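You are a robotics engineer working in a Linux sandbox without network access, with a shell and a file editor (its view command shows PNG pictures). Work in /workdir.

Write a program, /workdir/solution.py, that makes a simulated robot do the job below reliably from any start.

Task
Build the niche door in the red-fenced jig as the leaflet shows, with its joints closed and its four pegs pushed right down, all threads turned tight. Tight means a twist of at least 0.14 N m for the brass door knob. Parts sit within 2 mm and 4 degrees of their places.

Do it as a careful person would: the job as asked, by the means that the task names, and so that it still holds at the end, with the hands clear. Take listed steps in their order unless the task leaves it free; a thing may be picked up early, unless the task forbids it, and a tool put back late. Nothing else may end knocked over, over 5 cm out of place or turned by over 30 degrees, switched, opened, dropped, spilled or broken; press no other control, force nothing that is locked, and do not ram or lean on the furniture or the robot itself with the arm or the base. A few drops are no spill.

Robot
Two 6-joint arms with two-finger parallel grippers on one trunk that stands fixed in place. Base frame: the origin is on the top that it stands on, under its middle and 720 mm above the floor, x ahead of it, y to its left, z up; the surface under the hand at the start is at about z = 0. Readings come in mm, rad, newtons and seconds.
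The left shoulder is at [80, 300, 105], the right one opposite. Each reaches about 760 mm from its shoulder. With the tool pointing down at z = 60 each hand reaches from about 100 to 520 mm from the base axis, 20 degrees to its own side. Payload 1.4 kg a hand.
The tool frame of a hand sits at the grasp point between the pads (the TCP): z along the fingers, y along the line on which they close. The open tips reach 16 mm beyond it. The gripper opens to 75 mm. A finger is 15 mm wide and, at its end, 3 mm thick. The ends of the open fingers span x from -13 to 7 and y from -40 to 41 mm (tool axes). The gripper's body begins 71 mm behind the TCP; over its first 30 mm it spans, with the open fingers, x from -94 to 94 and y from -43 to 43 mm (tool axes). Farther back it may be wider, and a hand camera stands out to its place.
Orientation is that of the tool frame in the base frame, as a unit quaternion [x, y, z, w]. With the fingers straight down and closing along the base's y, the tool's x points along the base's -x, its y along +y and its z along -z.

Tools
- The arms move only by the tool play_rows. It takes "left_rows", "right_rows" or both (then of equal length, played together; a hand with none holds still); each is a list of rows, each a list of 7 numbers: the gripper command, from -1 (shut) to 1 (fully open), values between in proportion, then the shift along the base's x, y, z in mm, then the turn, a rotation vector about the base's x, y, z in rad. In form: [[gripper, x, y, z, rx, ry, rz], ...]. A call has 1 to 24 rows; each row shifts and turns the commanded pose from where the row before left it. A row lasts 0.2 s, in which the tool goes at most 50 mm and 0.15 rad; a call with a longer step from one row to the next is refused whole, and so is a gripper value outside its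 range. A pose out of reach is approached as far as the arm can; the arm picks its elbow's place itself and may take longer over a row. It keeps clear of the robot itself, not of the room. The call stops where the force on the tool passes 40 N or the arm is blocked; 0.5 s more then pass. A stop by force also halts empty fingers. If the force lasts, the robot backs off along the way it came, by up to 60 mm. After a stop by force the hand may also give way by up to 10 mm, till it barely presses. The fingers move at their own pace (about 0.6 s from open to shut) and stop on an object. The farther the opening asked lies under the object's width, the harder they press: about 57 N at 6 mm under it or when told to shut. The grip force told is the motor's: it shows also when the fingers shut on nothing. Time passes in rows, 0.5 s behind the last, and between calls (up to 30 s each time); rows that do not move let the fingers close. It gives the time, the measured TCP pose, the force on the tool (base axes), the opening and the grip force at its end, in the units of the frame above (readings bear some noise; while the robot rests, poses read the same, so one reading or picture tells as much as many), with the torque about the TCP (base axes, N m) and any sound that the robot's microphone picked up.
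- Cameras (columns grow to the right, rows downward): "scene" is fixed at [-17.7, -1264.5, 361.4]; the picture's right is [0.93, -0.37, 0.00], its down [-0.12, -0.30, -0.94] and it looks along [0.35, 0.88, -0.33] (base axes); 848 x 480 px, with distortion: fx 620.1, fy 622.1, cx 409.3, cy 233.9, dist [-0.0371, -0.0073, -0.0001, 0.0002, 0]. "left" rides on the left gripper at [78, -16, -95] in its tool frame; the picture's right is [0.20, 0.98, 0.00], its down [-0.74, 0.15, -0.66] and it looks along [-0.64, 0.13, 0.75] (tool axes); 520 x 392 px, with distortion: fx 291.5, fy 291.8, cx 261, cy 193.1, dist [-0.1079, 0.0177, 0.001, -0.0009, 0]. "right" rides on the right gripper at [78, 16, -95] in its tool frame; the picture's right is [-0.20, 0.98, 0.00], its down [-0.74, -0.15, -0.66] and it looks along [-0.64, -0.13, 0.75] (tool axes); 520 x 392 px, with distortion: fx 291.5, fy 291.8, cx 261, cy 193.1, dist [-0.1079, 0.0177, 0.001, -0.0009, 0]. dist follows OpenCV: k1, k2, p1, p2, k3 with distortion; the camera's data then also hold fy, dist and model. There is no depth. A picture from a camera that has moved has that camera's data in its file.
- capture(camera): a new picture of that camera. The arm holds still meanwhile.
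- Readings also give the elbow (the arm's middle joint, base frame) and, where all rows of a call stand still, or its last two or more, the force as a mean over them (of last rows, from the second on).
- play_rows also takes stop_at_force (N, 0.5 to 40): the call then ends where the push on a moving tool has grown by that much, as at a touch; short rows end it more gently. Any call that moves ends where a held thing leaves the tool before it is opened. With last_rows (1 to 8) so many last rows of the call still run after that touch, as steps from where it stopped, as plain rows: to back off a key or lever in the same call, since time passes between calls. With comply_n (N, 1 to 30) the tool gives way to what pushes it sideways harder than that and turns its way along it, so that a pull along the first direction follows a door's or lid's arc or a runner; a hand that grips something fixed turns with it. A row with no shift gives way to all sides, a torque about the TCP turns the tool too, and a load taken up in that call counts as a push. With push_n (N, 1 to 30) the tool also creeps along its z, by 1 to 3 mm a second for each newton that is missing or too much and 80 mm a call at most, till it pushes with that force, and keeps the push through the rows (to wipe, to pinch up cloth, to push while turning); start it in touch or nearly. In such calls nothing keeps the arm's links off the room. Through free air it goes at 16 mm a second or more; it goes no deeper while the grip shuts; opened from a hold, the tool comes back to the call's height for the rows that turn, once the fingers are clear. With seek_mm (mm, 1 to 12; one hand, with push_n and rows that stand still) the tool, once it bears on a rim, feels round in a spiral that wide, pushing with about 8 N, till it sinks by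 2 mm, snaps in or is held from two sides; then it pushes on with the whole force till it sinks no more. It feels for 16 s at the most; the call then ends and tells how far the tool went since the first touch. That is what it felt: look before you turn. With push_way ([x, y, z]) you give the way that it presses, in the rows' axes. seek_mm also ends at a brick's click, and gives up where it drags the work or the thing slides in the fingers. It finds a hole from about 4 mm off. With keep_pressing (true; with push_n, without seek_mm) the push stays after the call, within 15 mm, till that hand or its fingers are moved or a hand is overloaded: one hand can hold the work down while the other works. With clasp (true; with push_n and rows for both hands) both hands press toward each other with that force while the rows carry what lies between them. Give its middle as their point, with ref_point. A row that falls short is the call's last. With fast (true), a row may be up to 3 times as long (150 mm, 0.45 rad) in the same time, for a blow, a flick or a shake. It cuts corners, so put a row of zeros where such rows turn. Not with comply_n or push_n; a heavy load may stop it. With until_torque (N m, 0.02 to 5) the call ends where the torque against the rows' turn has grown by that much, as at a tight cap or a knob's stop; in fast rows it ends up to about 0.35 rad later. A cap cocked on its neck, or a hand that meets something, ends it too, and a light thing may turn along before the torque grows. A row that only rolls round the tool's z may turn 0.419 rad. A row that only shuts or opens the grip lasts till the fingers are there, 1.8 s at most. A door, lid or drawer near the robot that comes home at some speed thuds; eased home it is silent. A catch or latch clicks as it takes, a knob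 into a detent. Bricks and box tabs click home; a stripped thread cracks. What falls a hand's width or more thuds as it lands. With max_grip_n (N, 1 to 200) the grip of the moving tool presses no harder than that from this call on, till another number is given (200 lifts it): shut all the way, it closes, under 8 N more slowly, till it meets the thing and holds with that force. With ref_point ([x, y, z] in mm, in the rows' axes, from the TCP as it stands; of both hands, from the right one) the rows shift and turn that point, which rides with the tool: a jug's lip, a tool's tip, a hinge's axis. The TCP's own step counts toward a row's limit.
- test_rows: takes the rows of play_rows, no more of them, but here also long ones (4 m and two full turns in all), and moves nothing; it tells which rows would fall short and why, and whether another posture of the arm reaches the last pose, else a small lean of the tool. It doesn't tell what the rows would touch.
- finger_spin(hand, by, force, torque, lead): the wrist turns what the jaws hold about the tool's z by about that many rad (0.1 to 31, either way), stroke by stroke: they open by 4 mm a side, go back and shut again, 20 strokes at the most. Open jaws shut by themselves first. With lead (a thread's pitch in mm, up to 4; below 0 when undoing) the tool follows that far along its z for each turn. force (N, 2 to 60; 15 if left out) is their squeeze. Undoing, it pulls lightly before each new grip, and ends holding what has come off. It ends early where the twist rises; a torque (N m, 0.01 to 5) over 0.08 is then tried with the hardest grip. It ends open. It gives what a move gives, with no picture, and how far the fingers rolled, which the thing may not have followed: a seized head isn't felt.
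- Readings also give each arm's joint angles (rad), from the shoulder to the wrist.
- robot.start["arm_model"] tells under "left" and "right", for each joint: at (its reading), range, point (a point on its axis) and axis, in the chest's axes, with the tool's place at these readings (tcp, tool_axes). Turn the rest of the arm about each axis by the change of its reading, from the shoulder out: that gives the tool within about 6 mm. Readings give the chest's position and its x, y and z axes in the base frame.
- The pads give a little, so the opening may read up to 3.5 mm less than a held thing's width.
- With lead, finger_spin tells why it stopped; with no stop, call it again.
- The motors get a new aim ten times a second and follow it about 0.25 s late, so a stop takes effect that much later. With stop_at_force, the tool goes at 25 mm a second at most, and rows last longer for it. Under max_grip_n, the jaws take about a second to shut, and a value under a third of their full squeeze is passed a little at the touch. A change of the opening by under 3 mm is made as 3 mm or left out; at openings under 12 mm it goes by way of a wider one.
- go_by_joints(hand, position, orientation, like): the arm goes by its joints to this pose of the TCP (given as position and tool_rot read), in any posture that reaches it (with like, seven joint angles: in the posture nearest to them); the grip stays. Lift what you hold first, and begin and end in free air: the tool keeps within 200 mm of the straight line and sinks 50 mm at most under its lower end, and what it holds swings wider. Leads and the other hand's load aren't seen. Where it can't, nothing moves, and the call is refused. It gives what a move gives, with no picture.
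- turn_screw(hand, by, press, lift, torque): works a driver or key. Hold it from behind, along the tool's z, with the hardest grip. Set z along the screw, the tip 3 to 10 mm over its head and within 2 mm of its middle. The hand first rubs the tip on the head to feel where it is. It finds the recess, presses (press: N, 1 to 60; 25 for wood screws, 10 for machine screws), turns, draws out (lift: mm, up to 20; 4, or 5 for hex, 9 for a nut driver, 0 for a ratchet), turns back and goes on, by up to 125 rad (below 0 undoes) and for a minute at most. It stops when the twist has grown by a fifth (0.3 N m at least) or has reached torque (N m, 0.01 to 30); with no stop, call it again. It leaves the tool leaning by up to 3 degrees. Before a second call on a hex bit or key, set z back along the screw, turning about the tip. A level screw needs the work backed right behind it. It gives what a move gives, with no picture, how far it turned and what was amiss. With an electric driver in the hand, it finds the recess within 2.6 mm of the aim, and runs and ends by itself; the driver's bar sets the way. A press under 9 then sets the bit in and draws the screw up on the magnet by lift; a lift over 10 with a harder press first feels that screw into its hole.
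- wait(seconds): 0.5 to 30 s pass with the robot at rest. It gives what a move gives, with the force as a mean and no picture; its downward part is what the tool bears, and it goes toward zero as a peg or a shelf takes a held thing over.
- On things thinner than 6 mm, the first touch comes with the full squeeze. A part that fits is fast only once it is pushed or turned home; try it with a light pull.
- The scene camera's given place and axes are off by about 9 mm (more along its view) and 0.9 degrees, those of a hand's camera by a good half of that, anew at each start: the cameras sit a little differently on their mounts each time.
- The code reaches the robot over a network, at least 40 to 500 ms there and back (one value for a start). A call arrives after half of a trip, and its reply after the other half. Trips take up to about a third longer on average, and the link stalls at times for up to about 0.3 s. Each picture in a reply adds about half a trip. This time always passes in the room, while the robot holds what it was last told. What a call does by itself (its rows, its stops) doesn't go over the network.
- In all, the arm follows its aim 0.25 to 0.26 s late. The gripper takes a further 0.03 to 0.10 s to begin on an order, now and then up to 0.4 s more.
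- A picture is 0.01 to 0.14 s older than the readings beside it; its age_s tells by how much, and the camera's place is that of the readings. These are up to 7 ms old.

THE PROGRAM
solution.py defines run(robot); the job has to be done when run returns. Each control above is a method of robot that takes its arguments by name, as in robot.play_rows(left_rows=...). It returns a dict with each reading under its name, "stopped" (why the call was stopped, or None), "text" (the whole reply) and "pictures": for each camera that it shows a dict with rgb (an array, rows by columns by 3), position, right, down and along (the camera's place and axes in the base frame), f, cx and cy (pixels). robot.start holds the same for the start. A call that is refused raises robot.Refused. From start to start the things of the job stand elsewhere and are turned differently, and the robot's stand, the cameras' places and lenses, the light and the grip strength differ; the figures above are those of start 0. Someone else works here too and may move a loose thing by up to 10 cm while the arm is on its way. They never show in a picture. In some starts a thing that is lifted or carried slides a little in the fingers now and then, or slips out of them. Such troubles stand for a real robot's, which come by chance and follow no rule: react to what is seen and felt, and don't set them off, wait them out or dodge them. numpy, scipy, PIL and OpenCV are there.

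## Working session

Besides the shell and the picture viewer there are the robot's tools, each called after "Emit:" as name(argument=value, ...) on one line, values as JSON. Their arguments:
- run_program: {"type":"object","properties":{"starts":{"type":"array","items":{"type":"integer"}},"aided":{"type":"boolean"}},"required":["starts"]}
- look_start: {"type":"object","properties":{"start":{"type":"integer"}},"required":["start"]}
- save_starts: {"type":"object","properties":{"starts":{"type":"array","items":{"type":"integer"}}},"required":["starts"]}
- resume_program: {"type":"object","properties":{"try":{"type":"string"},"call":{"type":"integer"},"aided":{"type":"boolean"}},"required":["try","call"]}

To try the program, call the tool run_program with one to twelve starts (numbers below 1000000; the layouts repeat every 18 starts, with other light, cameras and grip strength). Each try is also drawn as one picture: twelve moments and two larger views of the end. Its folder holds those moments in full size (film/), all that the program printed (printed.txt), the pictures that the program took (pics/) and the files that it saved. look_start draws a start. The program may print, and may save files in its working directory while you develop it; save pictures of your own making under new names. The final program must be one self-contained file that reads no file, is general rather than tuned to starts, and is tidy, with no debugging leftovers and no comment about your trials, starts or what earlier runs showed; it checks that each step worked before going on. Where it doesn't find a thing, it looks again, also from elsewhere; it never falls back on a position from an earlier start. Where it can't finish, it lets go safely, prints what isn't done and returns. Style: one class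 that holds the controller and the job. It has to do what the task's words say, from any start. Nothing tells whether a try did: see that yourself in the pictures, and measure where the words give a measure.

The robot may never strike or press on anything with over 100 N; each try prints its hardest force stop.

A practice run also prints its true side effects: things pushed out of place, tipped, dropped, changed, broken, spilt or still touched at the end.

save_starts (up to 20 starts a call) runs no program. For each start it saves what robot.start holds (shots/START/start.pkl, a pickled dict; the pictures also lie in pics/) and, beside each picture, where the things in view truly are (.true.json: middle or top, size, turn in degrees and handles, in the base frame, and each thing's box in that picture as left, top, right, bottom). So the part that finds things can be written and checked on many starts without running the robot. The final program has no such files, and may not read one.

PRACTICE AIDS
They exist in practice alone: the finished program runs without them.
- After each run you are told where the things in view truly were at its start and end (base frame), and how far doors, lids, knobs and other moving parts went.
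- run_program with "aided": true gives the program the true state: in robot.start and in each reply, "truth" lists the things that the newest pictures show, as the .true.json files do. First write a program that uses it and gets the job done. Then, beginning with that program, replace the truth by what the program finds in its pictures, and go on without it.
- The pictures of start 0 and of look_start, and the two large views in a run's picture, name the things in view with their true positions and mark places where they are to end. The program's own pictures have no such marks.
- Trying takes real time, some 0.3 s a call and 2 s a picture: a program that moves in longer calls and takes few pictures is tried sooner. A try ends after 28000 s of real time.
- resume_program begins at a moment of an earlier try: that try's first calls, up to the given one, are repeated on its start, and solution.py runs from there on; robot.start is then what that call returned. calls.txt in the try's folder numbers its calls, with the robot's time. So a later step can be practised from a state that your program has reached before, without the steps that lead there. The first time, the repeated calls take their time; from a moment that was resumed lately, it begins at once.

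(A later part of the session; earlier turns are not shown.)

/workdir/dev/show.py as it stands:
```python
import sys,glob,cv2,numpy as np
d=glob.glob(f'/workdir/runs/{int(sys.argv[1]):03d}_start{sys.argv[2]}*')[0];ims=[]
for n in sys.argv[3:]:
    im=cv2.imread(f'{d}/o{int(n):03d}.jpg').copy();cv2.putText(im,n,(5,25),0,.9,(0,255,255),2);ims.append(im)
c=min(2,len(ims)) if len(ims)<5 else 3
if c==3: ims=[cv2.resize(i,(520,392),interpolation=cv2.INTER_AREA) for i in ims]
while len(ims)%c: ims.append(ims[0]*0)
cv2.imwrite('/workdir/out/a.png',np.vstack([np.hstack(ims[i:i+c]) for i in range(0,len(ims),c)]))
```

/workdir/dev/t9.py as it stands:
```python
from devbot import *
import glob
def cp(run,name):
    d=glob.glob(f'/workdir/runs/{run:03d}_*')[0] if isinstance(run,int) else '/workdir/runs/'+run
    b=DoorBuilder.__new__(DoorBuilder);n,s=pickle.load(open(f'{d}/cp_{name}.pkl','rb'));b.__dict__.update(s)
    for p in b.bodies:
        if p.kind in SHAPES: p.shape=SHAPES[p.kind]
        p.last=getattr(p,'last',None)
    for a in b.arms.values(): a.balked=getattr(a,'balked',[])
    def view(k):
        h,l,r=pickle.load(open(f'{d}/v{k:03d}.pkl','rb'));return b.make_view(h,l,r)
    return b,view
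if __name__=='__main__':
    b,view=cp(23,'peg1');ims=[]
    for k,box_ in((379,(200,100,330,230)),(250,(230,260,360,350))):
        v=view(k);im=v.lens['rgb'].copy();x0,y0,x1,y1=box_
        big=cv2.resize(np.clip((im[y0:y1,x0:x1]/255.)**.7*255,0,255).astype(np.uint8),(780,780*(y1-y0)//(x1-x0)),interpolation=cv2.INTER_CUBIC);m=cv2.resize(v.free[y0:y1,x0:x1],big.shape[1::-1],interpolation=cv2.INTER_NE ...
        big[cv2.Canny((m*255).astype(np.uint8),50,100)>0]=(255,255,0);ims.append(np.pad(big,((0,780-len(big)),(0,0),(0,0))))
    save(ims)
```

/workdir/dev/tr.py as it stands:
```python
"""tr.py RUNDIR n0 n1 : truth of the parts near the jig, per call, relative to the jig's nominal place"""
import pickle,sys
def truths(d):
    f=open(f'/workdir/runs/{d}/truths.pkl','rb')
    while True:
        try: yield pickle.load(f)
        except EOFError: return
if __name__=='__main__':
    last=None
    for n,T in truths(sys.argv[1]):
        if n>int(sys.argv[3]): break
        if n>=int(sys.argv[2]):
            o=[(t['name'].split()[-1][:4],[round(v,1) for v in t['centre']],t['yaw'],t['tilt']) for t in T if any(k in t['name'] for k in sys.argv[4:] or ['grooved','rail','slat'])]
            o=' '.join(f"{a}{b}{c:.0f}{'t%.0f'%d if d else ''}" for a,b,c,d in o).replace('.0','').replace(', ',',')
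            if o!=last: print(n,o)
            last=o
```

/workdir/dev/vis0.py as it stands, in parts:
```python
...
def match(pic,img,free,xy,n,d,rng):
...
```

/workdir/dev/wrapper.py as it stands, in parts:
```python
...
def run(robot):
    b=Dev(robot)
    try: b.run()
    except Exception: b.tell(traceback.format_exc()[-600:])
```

```bash
cd /workdir; G='checkpoint\|left at\|pushed to\|Trying\|^plan \|^hold\|search\|found\|apart\|^slat\|^stud\|^peg\|^rail\|depth\|hover'; grep -n "$G" runs/032_start49/log.txt | cut -c1-150 | sed -n '/studdedstile/,$p' | head -40; n=$(grep -n "checkpoint studdedstile" runs/032_start49/log.txt | cut -d: -f1); m=$(grep -n "checkpoint peg1" runs/032_start49/log.txt | cut -d: -f1); sed -n "$((m-26)),${m}p" runs/032_start49/log.txt | cut -c1-190
```

```text
586:checkpoint studdedstile call 330
587:plan studded stile [234.41 -93.87   0.11 -13.52] right cost 0.8 goal 0 rest None take [-0.   0.  19.8  0.  -0.   0. ] 0.0 s
603:hold studded stile True [ 0.8  0.2  0.4  0.1 -0.  -0. ]
644:left at [  3.  -13.4   0.1  -0.   -0.   -0.4]
660:pushed to [ 1.5 -0.5  0.   0.  -0.  -0.2]
664:studded stile [ 2.4  0.2  0.  -0.  -0.   0. ]
665:checkpoint peg1 call 382
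666:plan peg [459.26 394.13  -0.03  -6.01] left cost 0.9 goal 16 rest None take [ -0.    0.   37.8   0.   -0.  -85. ] 0.1 s
685:hold peg True [-0.8 -0.   0.9 -0.1 -0.6 -0. ]
693:hover [-0.2 -0.7 24.2  0.1 -0.2 -0.1]
705:depth [-1.6 -2.2 -3.6  0.   0.   0. ]
715:peg [   0.5   -0.1   -0.8   -0.     0.  -119.9]
716:checkpoint peg2 call 419
717:plan peg [472.09 427.61  -0.16   0.84] left cost 0.9 goal 23 rest None take [  0.    0.   37.8   0.   -0.  -90. ] 0.1 s
736:hold peg True [-0.9  0.1  0.4 -0.  -0.4  0. ]
746:hover [-0.2  0.8 22.5 -0.   0.4  0. ]
764:depth [ 1.6  0.6 -2.8  0.   0.   0. ]
781:peg [ -0.    0.2  -1.   -0.   -0.  -15.2]
782:checkpoint peg3 call 463
783:plan peg [487.21 392.74  -0.01  11.39] left cost 1.6 goal 22 rest None take [ -2.48   0.    38.95   0.   -16.     0.  ] 0.0 s
798:hold peg True [-1.2  0.1  1.  -0.  -0.5 -0. ]
808:hover [-0.1  0.  23.8 -0.   0.3 -0.1]
822:depth [ 0.3 -0.4 -3.2  0.   0.   0. ]
836:peg [  0.3  -0.1  -0.3   0.    0.  -30.1]
837:checkpoint peg4 call 507
838:plan peg [551.24 499.62  -0.02  -0.81] left cost 2.3 goal 0 rest None take [ -3.32  -1.55  39.04  -0.   -24.    25.  ] 0.0 s
855:hold peg True [ 0.2  0.1 -0.1  0.2 -0.2 -0. ]
865:hover [ 0.8  0.9 23.1  0.   0.9 -0.1]
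889:depth [-1.9  1.2  2.8  0.   0.   0. ]
906:peg [-1.4  4.1 10.1 -0.   0.  -0.2]
907:checkpoint peg4_1 call 559
908:plan peg [228.87  45.99  23.85   0.48] left cost 0.7 goal 3 rest None take [-0.  -0.  37.8  0.   0.  45. ] 0.0 s
920:plan peg [229.67  45.83  23.74  45.59] left cost 0.7 goal 3 rest None take [-0.   0.  37.8  0.  -0.   0. ] 0.0 s
924:search peg [230.  46.  24.]
959:found [210. 151.  24.   5.  90. -85.]
960:Trying again: no peg could be taken.
961:checkpoint peg4_2 call 584
962:Trying again: no peg could be taken.
963:checkpoint peg4_3 call 584
964:Trying again: no peg could be taken.
#367 t578.0 r n2 g-1.00 d[ 1.01 -4.3   4.51 -1.09  0.27  0.03]  -> [338.5  31.1  37.1] F[-2.  -1.3 -3. ] w45.1 
  lean [  2.1 -12.5  -0. ] [0 0 0] 0.0 [  1.9 -12.8   0.4  -0.2   0.1   0.2]
#368 t579.1 r n1 g0.39 d[0. 0. 0. 0. 0. 0.] {'max_grip_n': 200} -> [339.8  31.3  38.9] F[ 0.3 -0.1 -0.1] w52.1 
#369 t580.5 r n4 g0.39 d[ 1.29 -0.81 34.98 -0.   -0.01  0.  ]  -> [340.   31.3  76.4] F[-3.2 -2.8 -1.8] w52.1 
#370 look r dtool [ 0.42 -0.54  0.45  0.05 -0.21 -0.08] [('jig', 49, 0.98), ('stud', 164, 0.96), ('knob', 48, 0.9), ('leaf', 25, 1.0), ('rail', 73, 0.93), ('slat', 312, 0.79), ('slat', 12, 1
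left at [  3.  -13.4   0.1  -0.   -0.   -0.4]
#371 t582.6 r n5 g-0.97 d[ -3.65 -35.41 -23.63  -0.45   0.13   0.21]  -> [337.   -2.5  54.7] F[ 0.8 -0.1  0.9] w0.0 
#372 look r dtool [-0.77  0.62 -0.21 -0.11  0.13  0.14] [('jig', 41, 1.0), ('stud', 120, 0.94), ('knob', 51, 0.88), ('leaf', 19, 0.89), ('rail', 99, 0.83), ('slat', 297, 0.86), ('slat', 21, 
#373 t584.1 r n3 g-0.97 d[  0.19  -2.16 -19.61  -0.44  -0.09  -0.06]  -> [337.1  -5.2  35.6] F[0.6 0.7 1.5] w0.0 
#374 t585.7 r n5 g-0.97 d[ 1.06 24.42  1.27  1.74 -0.14 -0.05]  -> [336.1  14.   38.2] F[-1.3 -1.8  1. ] w0.0 
  lean [ 0.  -7.1  0. ] [0.  1.5 0. ] 0.0 [-0.8 -4.   2.6  0.8 -0.2  0. ]
#375 t586.7 r n2 g-0.97 d[-0.21  7.23  0.19  0.01  0.03  0.02]  -> [336.1  18.6  39. ] F[ 0.1 -2.9 -0.2] w0.0 
  lean [0 0 0] [0.  1.5 0. ] 0.0 [-0.7  0.6  3.3  0.4  0.2  0.1]
#376 t587.9 r n3 g-0.97 d[ 1.72 13.96  2.93  3.05 -0.72  0.02]  -> [336.1  19.7  38.8] F[ 0.7 -4.7  0.9] w0.0 
  lean [0 0 0] [0 4 0] 0.0 [-0.7  1.7  3.1  0.4  0.2  0.1]
#377 t589.7 r n6 g-0.97 d[ 2.94 33.09  9.86  7.35 -1.52  0.36]  -> [336.2  21.3  39.4] F[-2.6 -9.3 -0.1] w0.0 
  lean [0 0 0] [ 0 10  0] 0.0 [-0.6  3.2  3.6  0.9  0.   0.2]
#378 t592.5 r n11 g-0.97 d[ -5.81 -61.44 -14.35 -12.25   2.66  -0.33]  -> [334.7  13.3  33.9] F[ 1.1  1.1 -0.5] w0.0 
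  lean [ 0 -6  0] [0 0 0] 0.0 [-2.  -4.8 -1.6 -0.3  0.3  0.2]
#379 t593.8 r n3 g-0.97 d[ 0.28 -2.94 49.96 -0.01 -0.01  0.01]  -> [336.8  11.   80.1] F[-0.8 -0.7 -0.2] w0.0 
#380 look r dtool [-0.44  0.35 -0.19  0.13 -0.02 -0.04] [('jig', 46, 1.0), ('stud', 126, 0.92), ('knob', 49, 0.88), ('leaf', 25, 1.0), ('rail', 99, 0.98), ('slat', 242, 0.97), ('slat', 126, 
pushed to [ 1.5 -0.5  0.   0.  -0.  -0.2]
#381 t598.9 r n20 g-0.97 d[-49.7   38.23  91.92  18.39 -31.    56.86]  -> [287.6  45.7 175.8] F[-0.4  0.6 -0.7] w0.0 
      weak [('peg', 46, 0.09)]
#382 look r dtool [ 1.16  0.31  0.32  0.13 -0.12  0.03] [('jig', 266, 1.0), ('groo', 156, 0.99), ('stud', 156, 0.97), ('leaf', 69, 0.96), ('rail', 75, 1.0), ('rail', 111, 0.75), ('slat', 226
studded stile [ 2.4  0.2  0.  -0.  -0.   0. ]
checkpoint peg1 call 382
```

```bash
cd /workdir; cat dev/lt.py; python dev/lt.py runs/032_start49 330 587 stile rail | cut -c1-200 | head -60
```

```text
"""lt.py RUNDIR n0 n1 [kinds]: log lines merged with truth"""
import sys,re
from tr import truths
d,a,b=sys.argv[1],int(sys.argv[2]),int(sys.argv[3]);K=sys.argv[4:] or ['grooved','rail','slat'];TT={}
try:
    for n,T in truths(d):
        if n>b: break
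        if n>=a: TT[n]=T
except FileNotFoundError: pass
n=0;seen={}
for l in open(f'/workdir/runs/{d}/log.txt'):
    m=re.match(r'#(\d+) ',l)
    if m and (int(m[1])>n): n=int(m[1])
    if n>b: break
    if n<a: continue
    l=re.sub(r'\s+',' ',l.strip()).replace('[ ','[').replace(' ]',']').replace(', ',',').replace("'",'')
    if m and ' look ' not in l:
        mm=re.match(r'#(\d+) t\S+ (\w) (n\d+) (g\S+) d\[.*?\] (.*?)-> \[.*?\] F(\[.*?\]) (.*)',l)
        if mm: l=f'#{mm[1]} {mm[2]} {mm[3]} {mm[5]}F{mm[6]} {mm[7]}'
        o=[]
        for t in TT.get(int(m[1]),[]):
            if any(k in t['name'] for k in K):
                s=f"{t['name'].split()[-1][:4]}{[round(v) for v in t['centre']]}{t['yaw']:.0f}{'t%.0f'%t['tilt'] if t['tilt'] else ''}".replace(', ',',')
                o.append(s)
        new=[s for s in o if s not in seen.get('last',[])];seen['last']=o or seen.get('last',[])
        if new: l+='  T: '+' '.join(new)
    print(l[:230])Traceback (most recent call last):
  File "/workdir/dev/lt.py", line 11, in <module>
    for l in open(f'/workdir/runs/{d}/log.txt'):
             ~~~~^^^^^^^^^^^^^^^^^^^^^^^^^^^^^^
FileNotFoundError: [Errno 2] No such file or directory: '/workdir/runs/runs/032_start49/log.txt'
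```

```bash
cd /workdir; python - <<'EOF'
import sys;sys.path.insert(0,'dev')
from tr import truths
last=None
for n,T in truths('032_start49'):
    if n<360: continue
    o=[(t['name'][:4],t['centre'],t['yaw']) for t in T if 'stile' in t['name'] or 'rail' in t['name']]
    if o!=last and len(o)>2: print(n,str(o).replace('.0','').replace(' ',''))
    last=o
EOF
python dev/lt.py 032_start49 519 562 peg | cut -c1-170; python dev/show.py 32 49 382 525 555 559
```

```text
360 [('stud',[337,6,27],-90),('door',[443,135,22],91),('door',[237,136,22],-90),('groo',[339,233,22],-90)]
361 [('stud',[338,6,27],-90),('door',[443,135,22],91),('door',[237,135,22],-90),('groo',[339,233,22],-90)]
362 [('stud',[342,13,27],-91),('door',[443,135,22],91),('door',[238,135,22],-89),('groo',[339,233,22],-90)]
363 [('stud',[342,17,27],-90),('door',[443,135,22],91),('door',[238,135,22],-89),('groo',[339,233,22],-90)]
364 [('stud',[342,18,27],-90),('door',[443,135,22],91),('door',[238,135,22],-89),('groo',[339,233,22],-90)]
365 [('stud',[342,19,27],-90),('door',[443,135,22],91),('door',[238,135,22],-89),('groo',[339,233,22],-90)]
366 [('stud',[342,24,27],-90),('door',[443,135,22],91),('door',[238,135,22],-89),('groo',[339,233,22],-90)]
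374 [('stud',[342,33,27],-90),('door',[443,135,22],91),('door',[238,135,22],-89),('groo',[339,233,22],-90)]
375 [('stud',[341,38,27],-90),('door',[443,135,22],91),('door',[238,135,22],-89),('groo',[339,233,22],-90)]
377 [('stud',[341,38,27],-90),('door',[443,135,22],91),('door',[237,135,22],-89),('groo',[339,233,22],-90)]
494 [('stud',[341,38,27],-90),('door',[442,135,22],91),('door',[237,135,22],-89),('groo',[339,233,22],-90)]
540 [('stud',[340,36,27],-89),('door',[442,135,22],90),('door',[237,135,22],-90),('groo',[339,233,22],-90)]
547 [('stud',[340,36,27],-89),('door',[442,135,22],90),('door',[237,135,22],-89),('groo',[339,233,22],-90)]
#519 l n1 {max_grip_n: 200} F[-0.8 -0.2 -0.5] w7.9  T: peg[558,500,18]119 peg[444,44,32]-114 peg[442,227,32]124 peg[236,227,32]115
#520 l n2 F[-4.3 -1.4 -1.6] w7.9  T: peg[556,499,37]119
#521 l n24 F[1. -0.4 0.7] w7.9  T: peg[427,122,66]105t3
#522 l n11 F[-0.8 1.2 -0.3] w7.9  T: peg[236,48,68]94
#523 look l dtool [-0.61 -0.66 -0.06 0.05 0.13 -0.08] [(jig,349,0.96),(groo,137,0.99),(stud,151,0.88),(knob,27,0.96),(leaf,56,0.98),(rail,106,1.0),(rail,38,0.87),(slat,16
hold peg True [0.2 0.1 -0.1 0.2 -0.2 -0.]
#524 l n2 F[0.2 0.4 1.] w7.9  T: peg[236,43,60]94
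#525 l n1 F[0.2 -0.1 0.6] w7.9  T: peg[237,43,58]95
#526 l n1 F[-0.1 -0.7 -0.1] w7.9  T: peg[237,44,55]95
#527 l n1 F[0.4 -1. 0.3] w7.9  T: peg[235,43,56]95t1
#528 look l dtool [0.1 -0.21 -0.27 -0.04 0.08 0.] [(jig,350,0.95),(groo,131,0.55),(stud,130,0.9),(knob,22,0.95),(leaf,44,0.89),(rail,104,1.0),(rail,21,1.0),(slat,139,0.99
#529 l n1 F[0.4 -0.6 0.2] w7.9  T: peg[237,43,56]95
#530 l n1 F[0.3 1.3 -1.8] w7.9  T: peg[236,44,56]94t1
#531 l n1 F[0.3 0. -0.3] w7.9
#532 look l dtool [0.14 0.14 0.12 0.09 0.08 0.06] [(jig,344,0.95),(groo,133,0.57),(stud,137,0.89),(knob,23,0.91),(leaf,46,0.93),(rail,104,1.0),(rail,25,0.88),(slat,147,1.
hover [0.8 0.9 23.1 0. 0.9 -0.1]
#533 l n1 F[0.5 -0.6 -0.9] w7.9  T: peg[238,44,54]95
#534 l n1 F[0.4 -0.3 0.] w7.9  T: peg[236,45,52]95
#535 l n1 F[-0.3 0.5 0.] w7.9  T: peg[235,44,53]95t1
#536 l n2 F[-0.6 0.8 0.5] w7.9  T: peg[235,43,49]94t1
lean [0. 0. 14.5] [0 0 0] 0.0 [0. -0.1 15.7 -0.2 -0.1 -0.1]
#537 l n3 F[-0.1 0.8 1.2] w7.9  T: peg[236,44,48]95
lean [0. -0.1 15.7] [0. 0. -2.5] 0.0 [0.1 0.5 14.2 0.1 0. 0.]
#538 l n1 F[0.2 -0.8 1.1] w7.9
lean [0.1 0.5 14.2] [0. 0. -2.5] 0.0 [0. 0.4 14. 0.1 0. 0.]
#539 l n3 F[0. -1.4 2.2] w7.9  T: peg[237,45,47]95t1
lean [0.4 0.9 14.] [0.6 1.4 -2.5] 0.0 [1.4 1.9 13.4 0.4 -0.3 0.1]
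#540 l n7 F[1.1 -1.6 1.] w7.9  T: peg[236,41,44]95 peg[444,44,32]-113
lean [-0.4 -0.9 14.] [-0.6 -1.4 -2.5] 0.0 [0.3 -2.2 10.9 -0.3 0.2 0.2]
#541 l n4 F[0. 0.3 4.] w7.9  T: peg[236,41,43]95t1
lean [0.3 -2.2 7.9] [0. 0. -2.5] 0.0 [0.8 -1.8 9.2 -0.1 -0.1 0.1]
#542 l n5 F[-1.4 0.8 10.3] w7.9
lean [0.8 -1.8 0.] [0 0 -5] 0.0 [0.5 -1.2 8.6 -0.5 -0.4 -0.1]
#543 l n5 F[-1.2 0.9 15.5] w7.9  T: peg[236,41,43]94t1 peg[236,227,33]115
lean [0.5 -1.2 0.] [0 0 -10] 0.0 [-0. -1.4 8.1 -0.7 -0.4 -0.3]
#544 l n6 F[-1. 0.7 19.] w7.9  T: peg[236,41,43]95t1
lean [-0. -1.4 0.] [0 0 -16] 0.0 [-0.5 -1.2 7.4 -0.6 -0.5 -0.]
#545 l n6 F[-0.7 2.1 22.7] w7.9  T: peg[236,41,43]95t2
lean [-0.5 -1.2 0.] [0 0 -22] 0.0 [-1.9 1.2 2.8 0.2 -0. -0.1]
depth [-1.9 1.2 2.8 0. 0. 0.]
#546 l n10 F[0.1 0.8 3.3] w7.9  T: peg[237,41,43]96t2 peg[236,227,32]115
lean [-1.9 1.2 2.8] [0 0 -1] 0.0 [0.9 -1.1 9.2 -1.2 -1.1 0.2]
#547 l n2 F[0.4 -0.3 -1.] w7.9  T: peg[236,42,43]96t2
#548 l n1 {max_grip_n: 200} F[-0.1 -0.5 -0.2] w24.0  T: peg[236,43,42]95t8
#549 l n3 F[0.3 -0.2 -0.5] w24.0  T: peg[236,43,43]95t8
weak [(peg,22,0.27)]
#550 look l dtool [0.4 -0.04 -0.46 0.07 0.07 0.1] [(jig,343,0.97),(groo,135,0.57),(stud,164,0.95),(knob,27,0.96),(leaf,40,0.82),(rail,110,0.96),(rail,51,0.84),(slat,154,0
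#551 l n3 F[0.3 0.1 -0.4] w24.0
#552 look l dtool [-0.45 -0.27 -0.14 -0.07 0.04 -0.19] [(jig,335,0.99),(groo,79,1.0),(stud,165,0.95),(knob,38,0.97),(leaf,54,1.0),(rail,119,0.94),(rail,62,0.61),(slat,197
#553 l n13 F[0.1 -0.4 -0.4] w0.0
#554 look l dtool [0.25 -0.32 0.14 0.06 -0.04 -0.1] [(jig,252,1.0),(groo,111,1.0),(stud,183,0.97),(knob,39,1.0),(leaf,86,0.99),(rail,39,1.0),(rail,79,0.97),(slat,279,0.99
#555 l n24 F[0.5 0.4 0.4] w0.0
#556 l n11 F[-0.7 0. -0.4] w0.0
#557 r n24 F[-2.1 0. -0.7] w0.0
#558 r n21 F[-0.5 -1.5 -0.6] w0.0
#559 look r dtool [0.08 -0.47 0.2 0.1 -0.01 0.08] [(jig,248,1.0),(groo,95,1.0),(leaf,33,1.0),(rail,37,1.0),(rail,51,1.0),(slat,81,0.99),(slat,281,0.99),(slat,268,0.93),(p
peg [-1.4 4.1 10.1 -0. 0. -0.2]
checkpoint peg4_1 call 559
plan peg [228.87 45.99 23.85 0.48] left cost 0.7 goal 3 rest None take [-0. -0. 37.8 0. 0. 45.] 0.0 s
#560 r n24 F[0.7 -0.6 0.6] w0.0
#561 r n21 F[0.2 0.1 -0.2] w0.0
#562 l n24 F[-1.9 -0.1 -0.9] w30.0[ WARN:0@0.013] global loadsave.cpp:275 findDecoder imread_('/workdir/runs/032_start49/o525.jpg'): can't open/read file: check file path/integrity
Traceback (most recent call last):
  File "/workdir/dev/show.py", line 4, in <module>
    im=cv2.imread(f'{d}/o{int(n):03d}.jpg').copy();cv2.putText(im,n,(5,25),0,.9,(0,255,255),2);ims.append(im)
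       ^^^^^^^^^^^^^^^^^^^^^^^^^^^^^^^^^^^^^^^^^
AttributeError: 'NoneType' object has no attribute 'copy'
```

View /workdir/out/a.png

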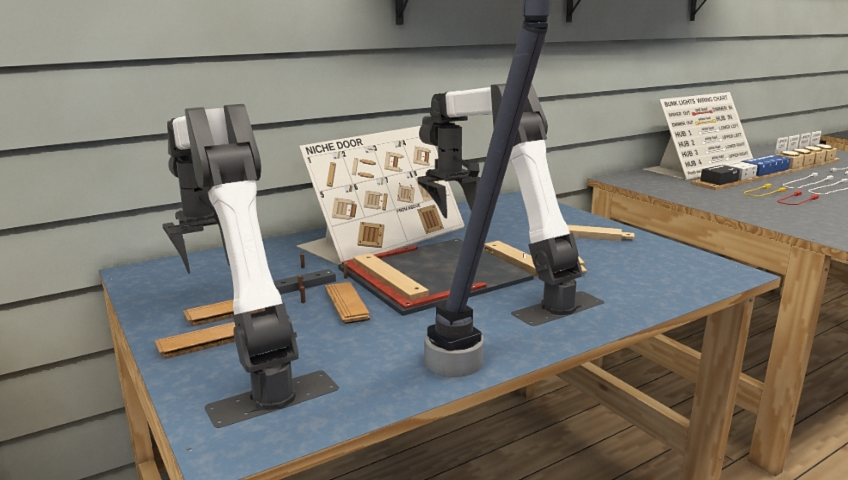

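```bash
cd /workdir; cat > dev/pegs.py <<'EOF'
import sys,re,glob
for d in sorted(sum([glob.glob(f'/workdir/runs/{int(a):03d}_*') for a in sys.argv[1:]],[])):
    on=False
    for l in open(d+'/log.txt'):
        if l.startswith('checkpoint'): name=l.split()[1]
        if l.startswith('hover'): on=True;o=[]
        elif on and 'lean' in l:
            m=re.findall(r'\[(.*?)\]',l);f=[float(x) for x in m[1].split()];p=[float(x) for x in m[2].split()]
            o.append(('~' if f[0] or f[1] else '' if f[2]>-3 else '!')+'%.0f'%p[2])
        elif on and (l.startswith('depth') or l.startswith('Trying') or 'max_grip' in l): on=False;print(d[-6:],name,' '.join(o)[:150])
EOF
python dev/pegs.py 31 32
```

```text
tart43 peg1 16 15 15 ~15 ~15 ~15 15 ~15 ~14 ~11 6 !-2 !-2
tart43 peg2 14 14 ~11 5 !-2 !-2
tart43 peg3 17 11 4 !-1 !-2
tart43 peg4 14 9 !-0 !-1
tart46 peg1 16 14 12 ~12 ~9 2 !-3 !-4
tart46 peg2 16 13 7 !-3 !-4
tart46 peg3 18 16 15 ~16 ~15 ~16 16 ~15 ~15 ~15 15 ~15 ~14 ~13 12 ~10 7 !-2 !-3
tart46 peg4 15 13 8 !-0 !-2
tart47 peg1 14 13 ~13 ~3 -3 !-3 !-4
tart47 peg2 16 15 ~15 ~14 ~12 7 !-1 !-2
tart47 peg3 17 14 11 6 !-2 !-3
tart47 peg4 14 9 !-2 !-2
tart47 knob 12 8 6
tart50 peg1 15 13 ~9 2 !-2 !-3
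tart50 peg2 17 15 14 ~15 ~15 ~14 14 ~15 ~13 ~10 5 !-2 !-3
tart50 peg3 15 11 4 !-2 !-2
tart50 peg4 15 13 9 !-1 !-3
tart50 knob 8 6
tart52 peg1 18 15 15 ~15 ~15 ~15 15 ~15 ~14 ~13 12 8 !-2 !-2
tart52 peg2 15 14 ~14 ~11 5 !-1 !-1
tart52 peg3 15 12 8 !-1 !-2
tart52 peg4 14 12 8 !-2 !-2
tart52 knob 8 5
tart37 peg1 14 9 !-2 !-3
tart37 peg2 15 13 8 !-1 !-1
tart37 peg3 15 13 10 4 !-2 !-3
tart37 peg4 15 14 ~14 ~15 ~14 14 ~14 ~14 ~14 14 ~14 ~14 ~13 9 !-1 !-2
tart37 knob 9 6
tart43 peg1 15 13 12 4 !-2 !-2
tart43 peg2 15 14 ~14 ~14 ~13 9 !-2 !-2
tart43 peg3 15 12 3 !-2 !-2
tart43 peg4 15 13 11 7 !-1 !-1
tart43 knob 10 6
tart44 peg1 15 13 10 5 !-3 !-3
tart44 peg2 15 14 ~13 ~13 ~12 9 !-2 !-2
tart44 peg3 15 14 ~5 -0 !-1 !-2
tart44 peg4 15 11 5 !-1 !-1
tart44 knob 10 6
tart46 peg1 16 14 14 ~13 ~9 2 !-2 !-3
tart46 peg2 16 10 0 !-3 !-4
tart46 peg3 19 15 15 ~15 ~15 ~15 15 ~15 ~15 ~13 13 ~13 ~9 4 !-2 !-3
tart46 peg4 16 14 ~14 ~14 ~14 14 ~14 ~14 ~14 14 ~14 ~14 ~14 14 ~14 ~14 ~14 14 ~14 ~13 ~14 14 ~14 ~14 ~14 14 ~14 ~14 ~14 14 ~13 ~14 ~14 14 ~14 ~14 ~14 14 ~14 ~14 ~
tart46 peg4_1 16 14 ~13 ~13 ~12 7 !-3 !-3
tart46 knob 9 6
tart49 peg1 13 5 !-3 !-4
tart49 peg2 15 13 ~12 ~11 5 !-2 !-3
tart49 peg3 14 7 !-2 !-3
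tart49 peg4 16 14 14 ~13 ~11 9 !9 !8 !7 !3
tart51 peg1 15 12 2 !-3 !-3
tart51 peg2 16 14 12 7 !-2 !-2
tart51 peg3 15 15 ~14 ~13 8 !-2 !-3
tart51 peg4 16 14 ~11 4 !-2 !-2
tart51 knob 9 6
```

```bash
cd /workdir; grep -n "checkpoint peg4\|Trying" runs/032_start46/log.txt; python - <<'EOF'
import re,subprocess
L=open('/workdir/runs/032_start46/log.txt').read().split('checkpoint peg4 ')[1]
n=int(re.match(r'call (\d+)',L)[1])
o=subprocess.run(f'python dev/lt.py 032_start46 {n} {n+62} peg studded',shell=True,capture_output=True,text=True).stdout.split('\n')
k=[i for i,l in enumerate(o) if l.startswith('hold')][0]
print(o[1]);print('\n'.join(l[:175] for l in o[k-2:k+56]))
EOF
```

```text
808:checkpoint peg4 call 499
947:Trying again: the peg does not find its seat.
948:checkpoint peg4_1 call 584
peg [0.6 0.1 -0.6 -0. 0. -0.6]
#517 l n6 F[-0.3 -1.4 0.3] w7.6  T: peg[238,-253,74]-114t1
#518 look l dtool [0.26 -0.05 -0.17 0.12 -0.03 -0.03] [(jig,76,1.0),(stud,213,0.92),(leaf,53,1.0),(rail,38,1.0),(slat,22,1.0),(slat,176,1.0),(peg,26,1.0),(peg,29,1.0)]
hold peg True [-0.9 0.1 1.7 0.1 0.1 -0.]
#519 l n3 F[-0.6 -1.3 0.8] w7.6  T: peg[235,-252,55]-114
#520 l n1 F[0. -0.9 0.] w7.6
#521 l n1 F[0.1 0. 0.3] w7.6  T: peg[235,-252,56]-114
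#522 l n1 F[-2.3 3.8 -0.5] w7.6  T: peg[235,-253,62]-115
#523 l n1 F[1. -1.4 0.4] w7.6  T: peg[234,-252,58]-115
#524 look l dtool [-0.15 -0.06 0.23 0.02 0.02 -0.08] [(jig,99,0.72),(stud,209,0.91),(leaf,50,1.0),(rail,60,0.98),(slat,20,1.0),(slat,166,0.99),(peg,25,0.53),(peg,29,1.0)]
#525 l n1 F[1.9 -2.8 0.4] w7.6  T: peg[235,-251,55]-114
#526 l n1 F[0.6 -1.3 0.5] w8.0  T: peg[235,-251,56]-114
#527 l n1 F[0.3 0.9 -0.7] w8.0  T: peg[235,-251,57]-114
#528 l n1 F[-0.4 -0.3 -0.8] w8.0  T: peg[235,-251,58]-114
#529 look l dtool [0.15 0.2 -0.12 0.01 0.07 0.05] [(jig,108,0.64),(stud,208,0.92),(leaf,51,0.98),(rail,59,0.97),(slat,21,1.0),(slat,171,1.0),(peg,25,0.53),(peg,30,1.0)]
hover [-0. -0.4 23.9 0.2 -0. -0.1]
#530 l n1 F[-0.1 1.7 0.1] w8.0  T: peg[234,-251,54]-114
#531 l n1 F[0.4 -1. 0.2] w8.0
#532 l n1 F[0.4 0.8 -0.1] w8.0
#533 l n1 F[0. 2.5 -0.3] w8.0  T: peg[234,-252,57]-115
#534 l n1 F[-1. 1.1 0.2] w8.0  T: peg[234,-252,55]-115
#535 l n2 F[-0.1 -0.3 1.] w8.0  T: peg[234,-252,50]-115t1
lean [0. 0. 14.5] [0 0 0] 0.0 [-0.5 -1.1 15.6 -0.3 -0. -0.2]
#536 l n7 F[0.5 -2.1 4.2] w8.0  T: peg[234,-252,49]-115
lean [-0.5 -1.1 15.6] [0. 0. -2.5] 0.0 [-1.2 -1.2 14.5 0.1 -0.1 -0.2]
#537 l n4 F[-0.2 -0.5 2.7] w8.0
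lean [1. 0. 14.5] [1.4 0. -2.5] 0.0 [2.5 0.1 14. 0.2 -0.4 0.2]
#538 l n8 F[1.8 -0.6 4.1] w8.0
lean [-1. 0. 14.5] [-1.4 -0. -2.5] 0.0 [-2.6 -1.1 14.5 -0.1 -0.1 -0.3]
#539 l n6 F[-0.8 3. 1.5] w8.0
lean [0. 0. 14.5] [0.8 0. -2.5] 0.0 [1.1 0.2 13.6 0.2 -0.5 0.1]
#540 l n2 F[-0.3 0.1 5.4] w8.0
lean [1.1 0.2 13.6] [0. 0. -2.5] 0.0 [-0.1 -0.1 13.8 -0. -0.4 -0.]
#541 l n4 F[-0.6 -1.4 3.6] w8.0  T: peg[234,-252,49]-115t1
lean [0.4 0.9 13.8] [0.6 1.4 -2.5] 0.0 [1.3 0.8 13.8 -0.1 -0.4 0.1]
#542 l n7 F[-0.5 1.5 1.7] w8.0  T: peg[234,-253,49]-115
lean [-0.4 -0.9 13.8] [-0.6 -1.4 -2.5] 0.0 [-2.7 -1.8 14. -0.2 -0.3 -0.2]
#543 l n6 F[0.5 0.2 2.3] w8.0  T: peg[234,-253,49]-115t1
lean [0. 0. 13.8] [0.3 0.7 -2.5] 0.0 [0.5 -0.5 13.9 -0.1 -0.5 0.1]
#544 l n2 F[2.1 -0.7 3.] w8.0  T: peg[234,-253,49]-115
lean [0.5 -0.5 13.9] [0. 0. -2.5] 0.0 [0. -1.2 14. 0.1 -0.1 -0.]
#545 l n4 F[1.2 -0.9 4.] w8.0  T: peg[233,-252,49]-115t1
lean [-0.7 0.7 14.] [-1.1 1.1 -2.5] 0.0 [-3. -0.6 13.9 -0.3 -0.3 -0.3]
#546 l n8 F[-1.1 1.6 1.5] w8.0  T: peg[234,-253,49]-115
lean [0.7 -0.7 14.] [1.1 -1.1 -2.5] 0.0 [1.6 -0.5 13.9 0. -0.6 0.]
#547 l n6 F[-0.6 2.2 1.3] w8.0  T: peg[233,-252,49]-115
lean [0. 0. 14.] [-0.6 0.6 -2.5] 0.0 [-1.4 0. 13.6 0.1 -0.2 -0.2]
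#548 l n2 F[0.5 -1. 2.9] w8.0  T: peg[233,-252,49]-115t1
lean [-1.4 0. 13.6] [0. 0. -2.5] 0.0 [-1.7 -0.1 14.3 -0.4 -0.4 -0.3]
#549 l n4 F[0. 1.4 3.6] w8.0  T: peg[232,-252,49]-115
lean [-0.9 -0.4 14.3] [-1.5 -0.6 -2.5] 0.0 [-4.1 -0.8 13.7 -0.2 0. -0.4]
#550 l n9 F[-2.3 2.2 1.1] w8.0
lean [0.9 0.4 14.3] [1.5 0.6 -2.5] 0.0 [0.9 0.8 13.5 -0.1 -0.3 0.1]
#551 l n6 F[0. 1.6 2.4] w8.0  T: peg[233,-252,49]-115
lean [0. 0. 14.3] [-0.7 -0.3 -2.5] 0.0 [-3.3 -0.5 13.9 -0.1 0.1 -0.5]
#552 l n1 F[-0.7 1.3 2.5] w8.0
lean [-3.3 -0.5 13.9] [0. 0. -2.5] 0.0 [-2.2 -0.1 13.8 0. -0.3 -0.]
#553 l n4 F[-0.2 2.4 1.8] w8.0  T: peg[232,-254,49]-115
lean [-0. -1. 13.8] [-0. -1.7 -2.5] 0.0 [-2.9 -2.3 13.8 -0.3 -0.1 -0.2]
```

```bash
cd /workdir; python dev/show.py 32 46 518 529; grep -n -A22 "checkpoint peg4 " runs/032_start46/log.txt | grep "^[0-9]*-plan"
```

```text
809-plan peg [531.34  54.06  -0.03  -3.49] left cost 3.0 goal 19 rest None take [ -5.79   0.    38.22   0.   -40.     0.  ] 0.0 s
```

View /workdir/out/a.png

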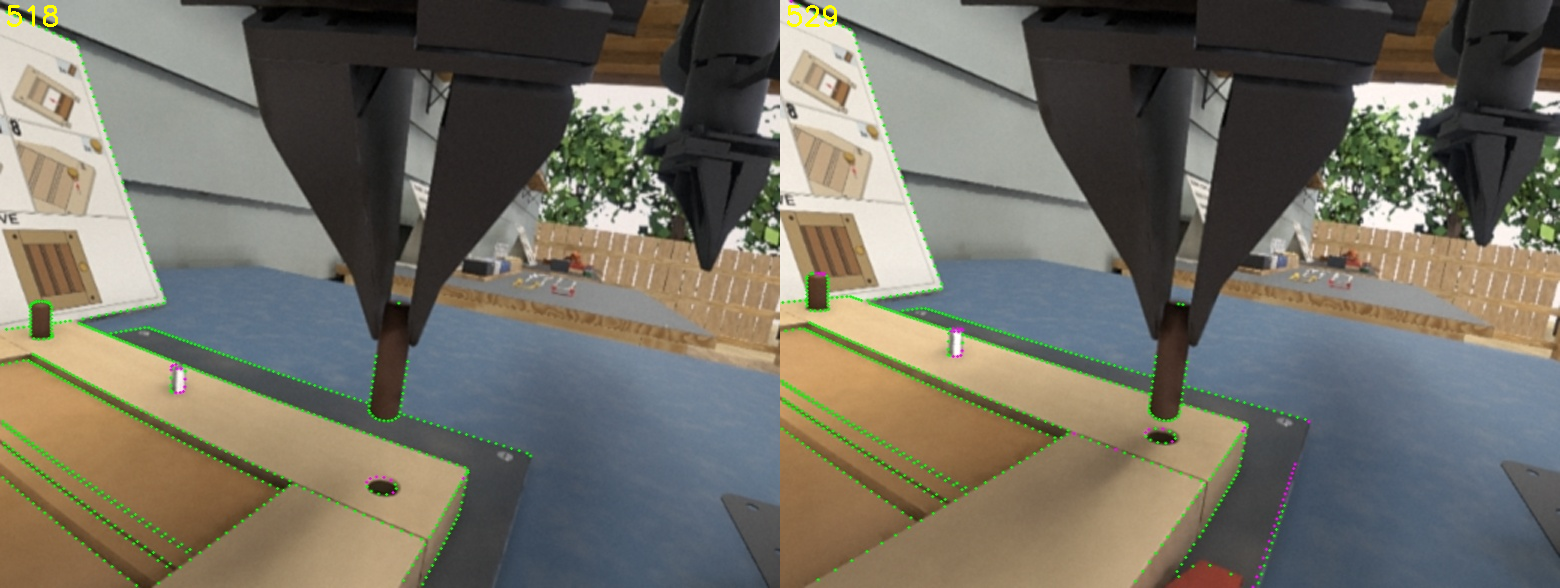

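```bash
cd /workdir; sed -n 920,960p runs/032_start49/log.txt | grep "look\|found" | cut -c1-60; cat dev/t23.py
```

```text
#571 look l dtool [-0.35  0.06 -0.13  0.05 -0.06 -0.07] [('j
#573 look l dtool [-0.02  0.27  0.13  0.09 -0.01  0.07] [('j
#584 look l dtool [ 0.51  0.37 -0.06  0.04  0.11  0.15] [('j
#578 look r dtool [ 0.    0.17  0.03 -0.09  0.01 -0.02] [('j
#573 look l dtool [-0.11  0.06  0.19  0.04 -0.04  0.02] [('j
#584 look l dtool [ 0.32  0.17 -0.11  0.01  0.1   0.12] [('j
#578 look r dtool [-0.02  0.04  0.05 -0.01  0.   -0.  ] [('j
found [210. 151.  24.   5.  90. -85.]
"""t23.py RUN CP lastxyzyaw views...: offline search for the held (lost) part"""
from t9 import *
b,view=cp(sys.argv[1],sys.argv[2]);p=next(p for p in b.known() if p.holder)
p.last=b.where(p);print('last',six(p.last));p.T=p.holder=None
b.debug_guess=lambda g,t:print('  guess',g.kind,round(g.score,2),g.centre.round(),len(g.poses),'->',six(t.T).round(1),np.round(t.support))
w=b.weigh
def weigh(kind,T,o,ws):
    r=w(kind,T,o,ws)
    if os.environ.get("V"): print("     ",six(T).round(),"->",six(r.T).round(1),np.round(r.support),len(ws))
    return r
b.weigh=weigh
t=time.time();b.examine([view(int(k)) for k in sys.argv[3:]]);print(p.T is not None and six(p.T),time.time()-t)
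```

```bash
cd /workdir; python dev/show.py 32 49 571 573 578 584
```

```text
(no output)
```

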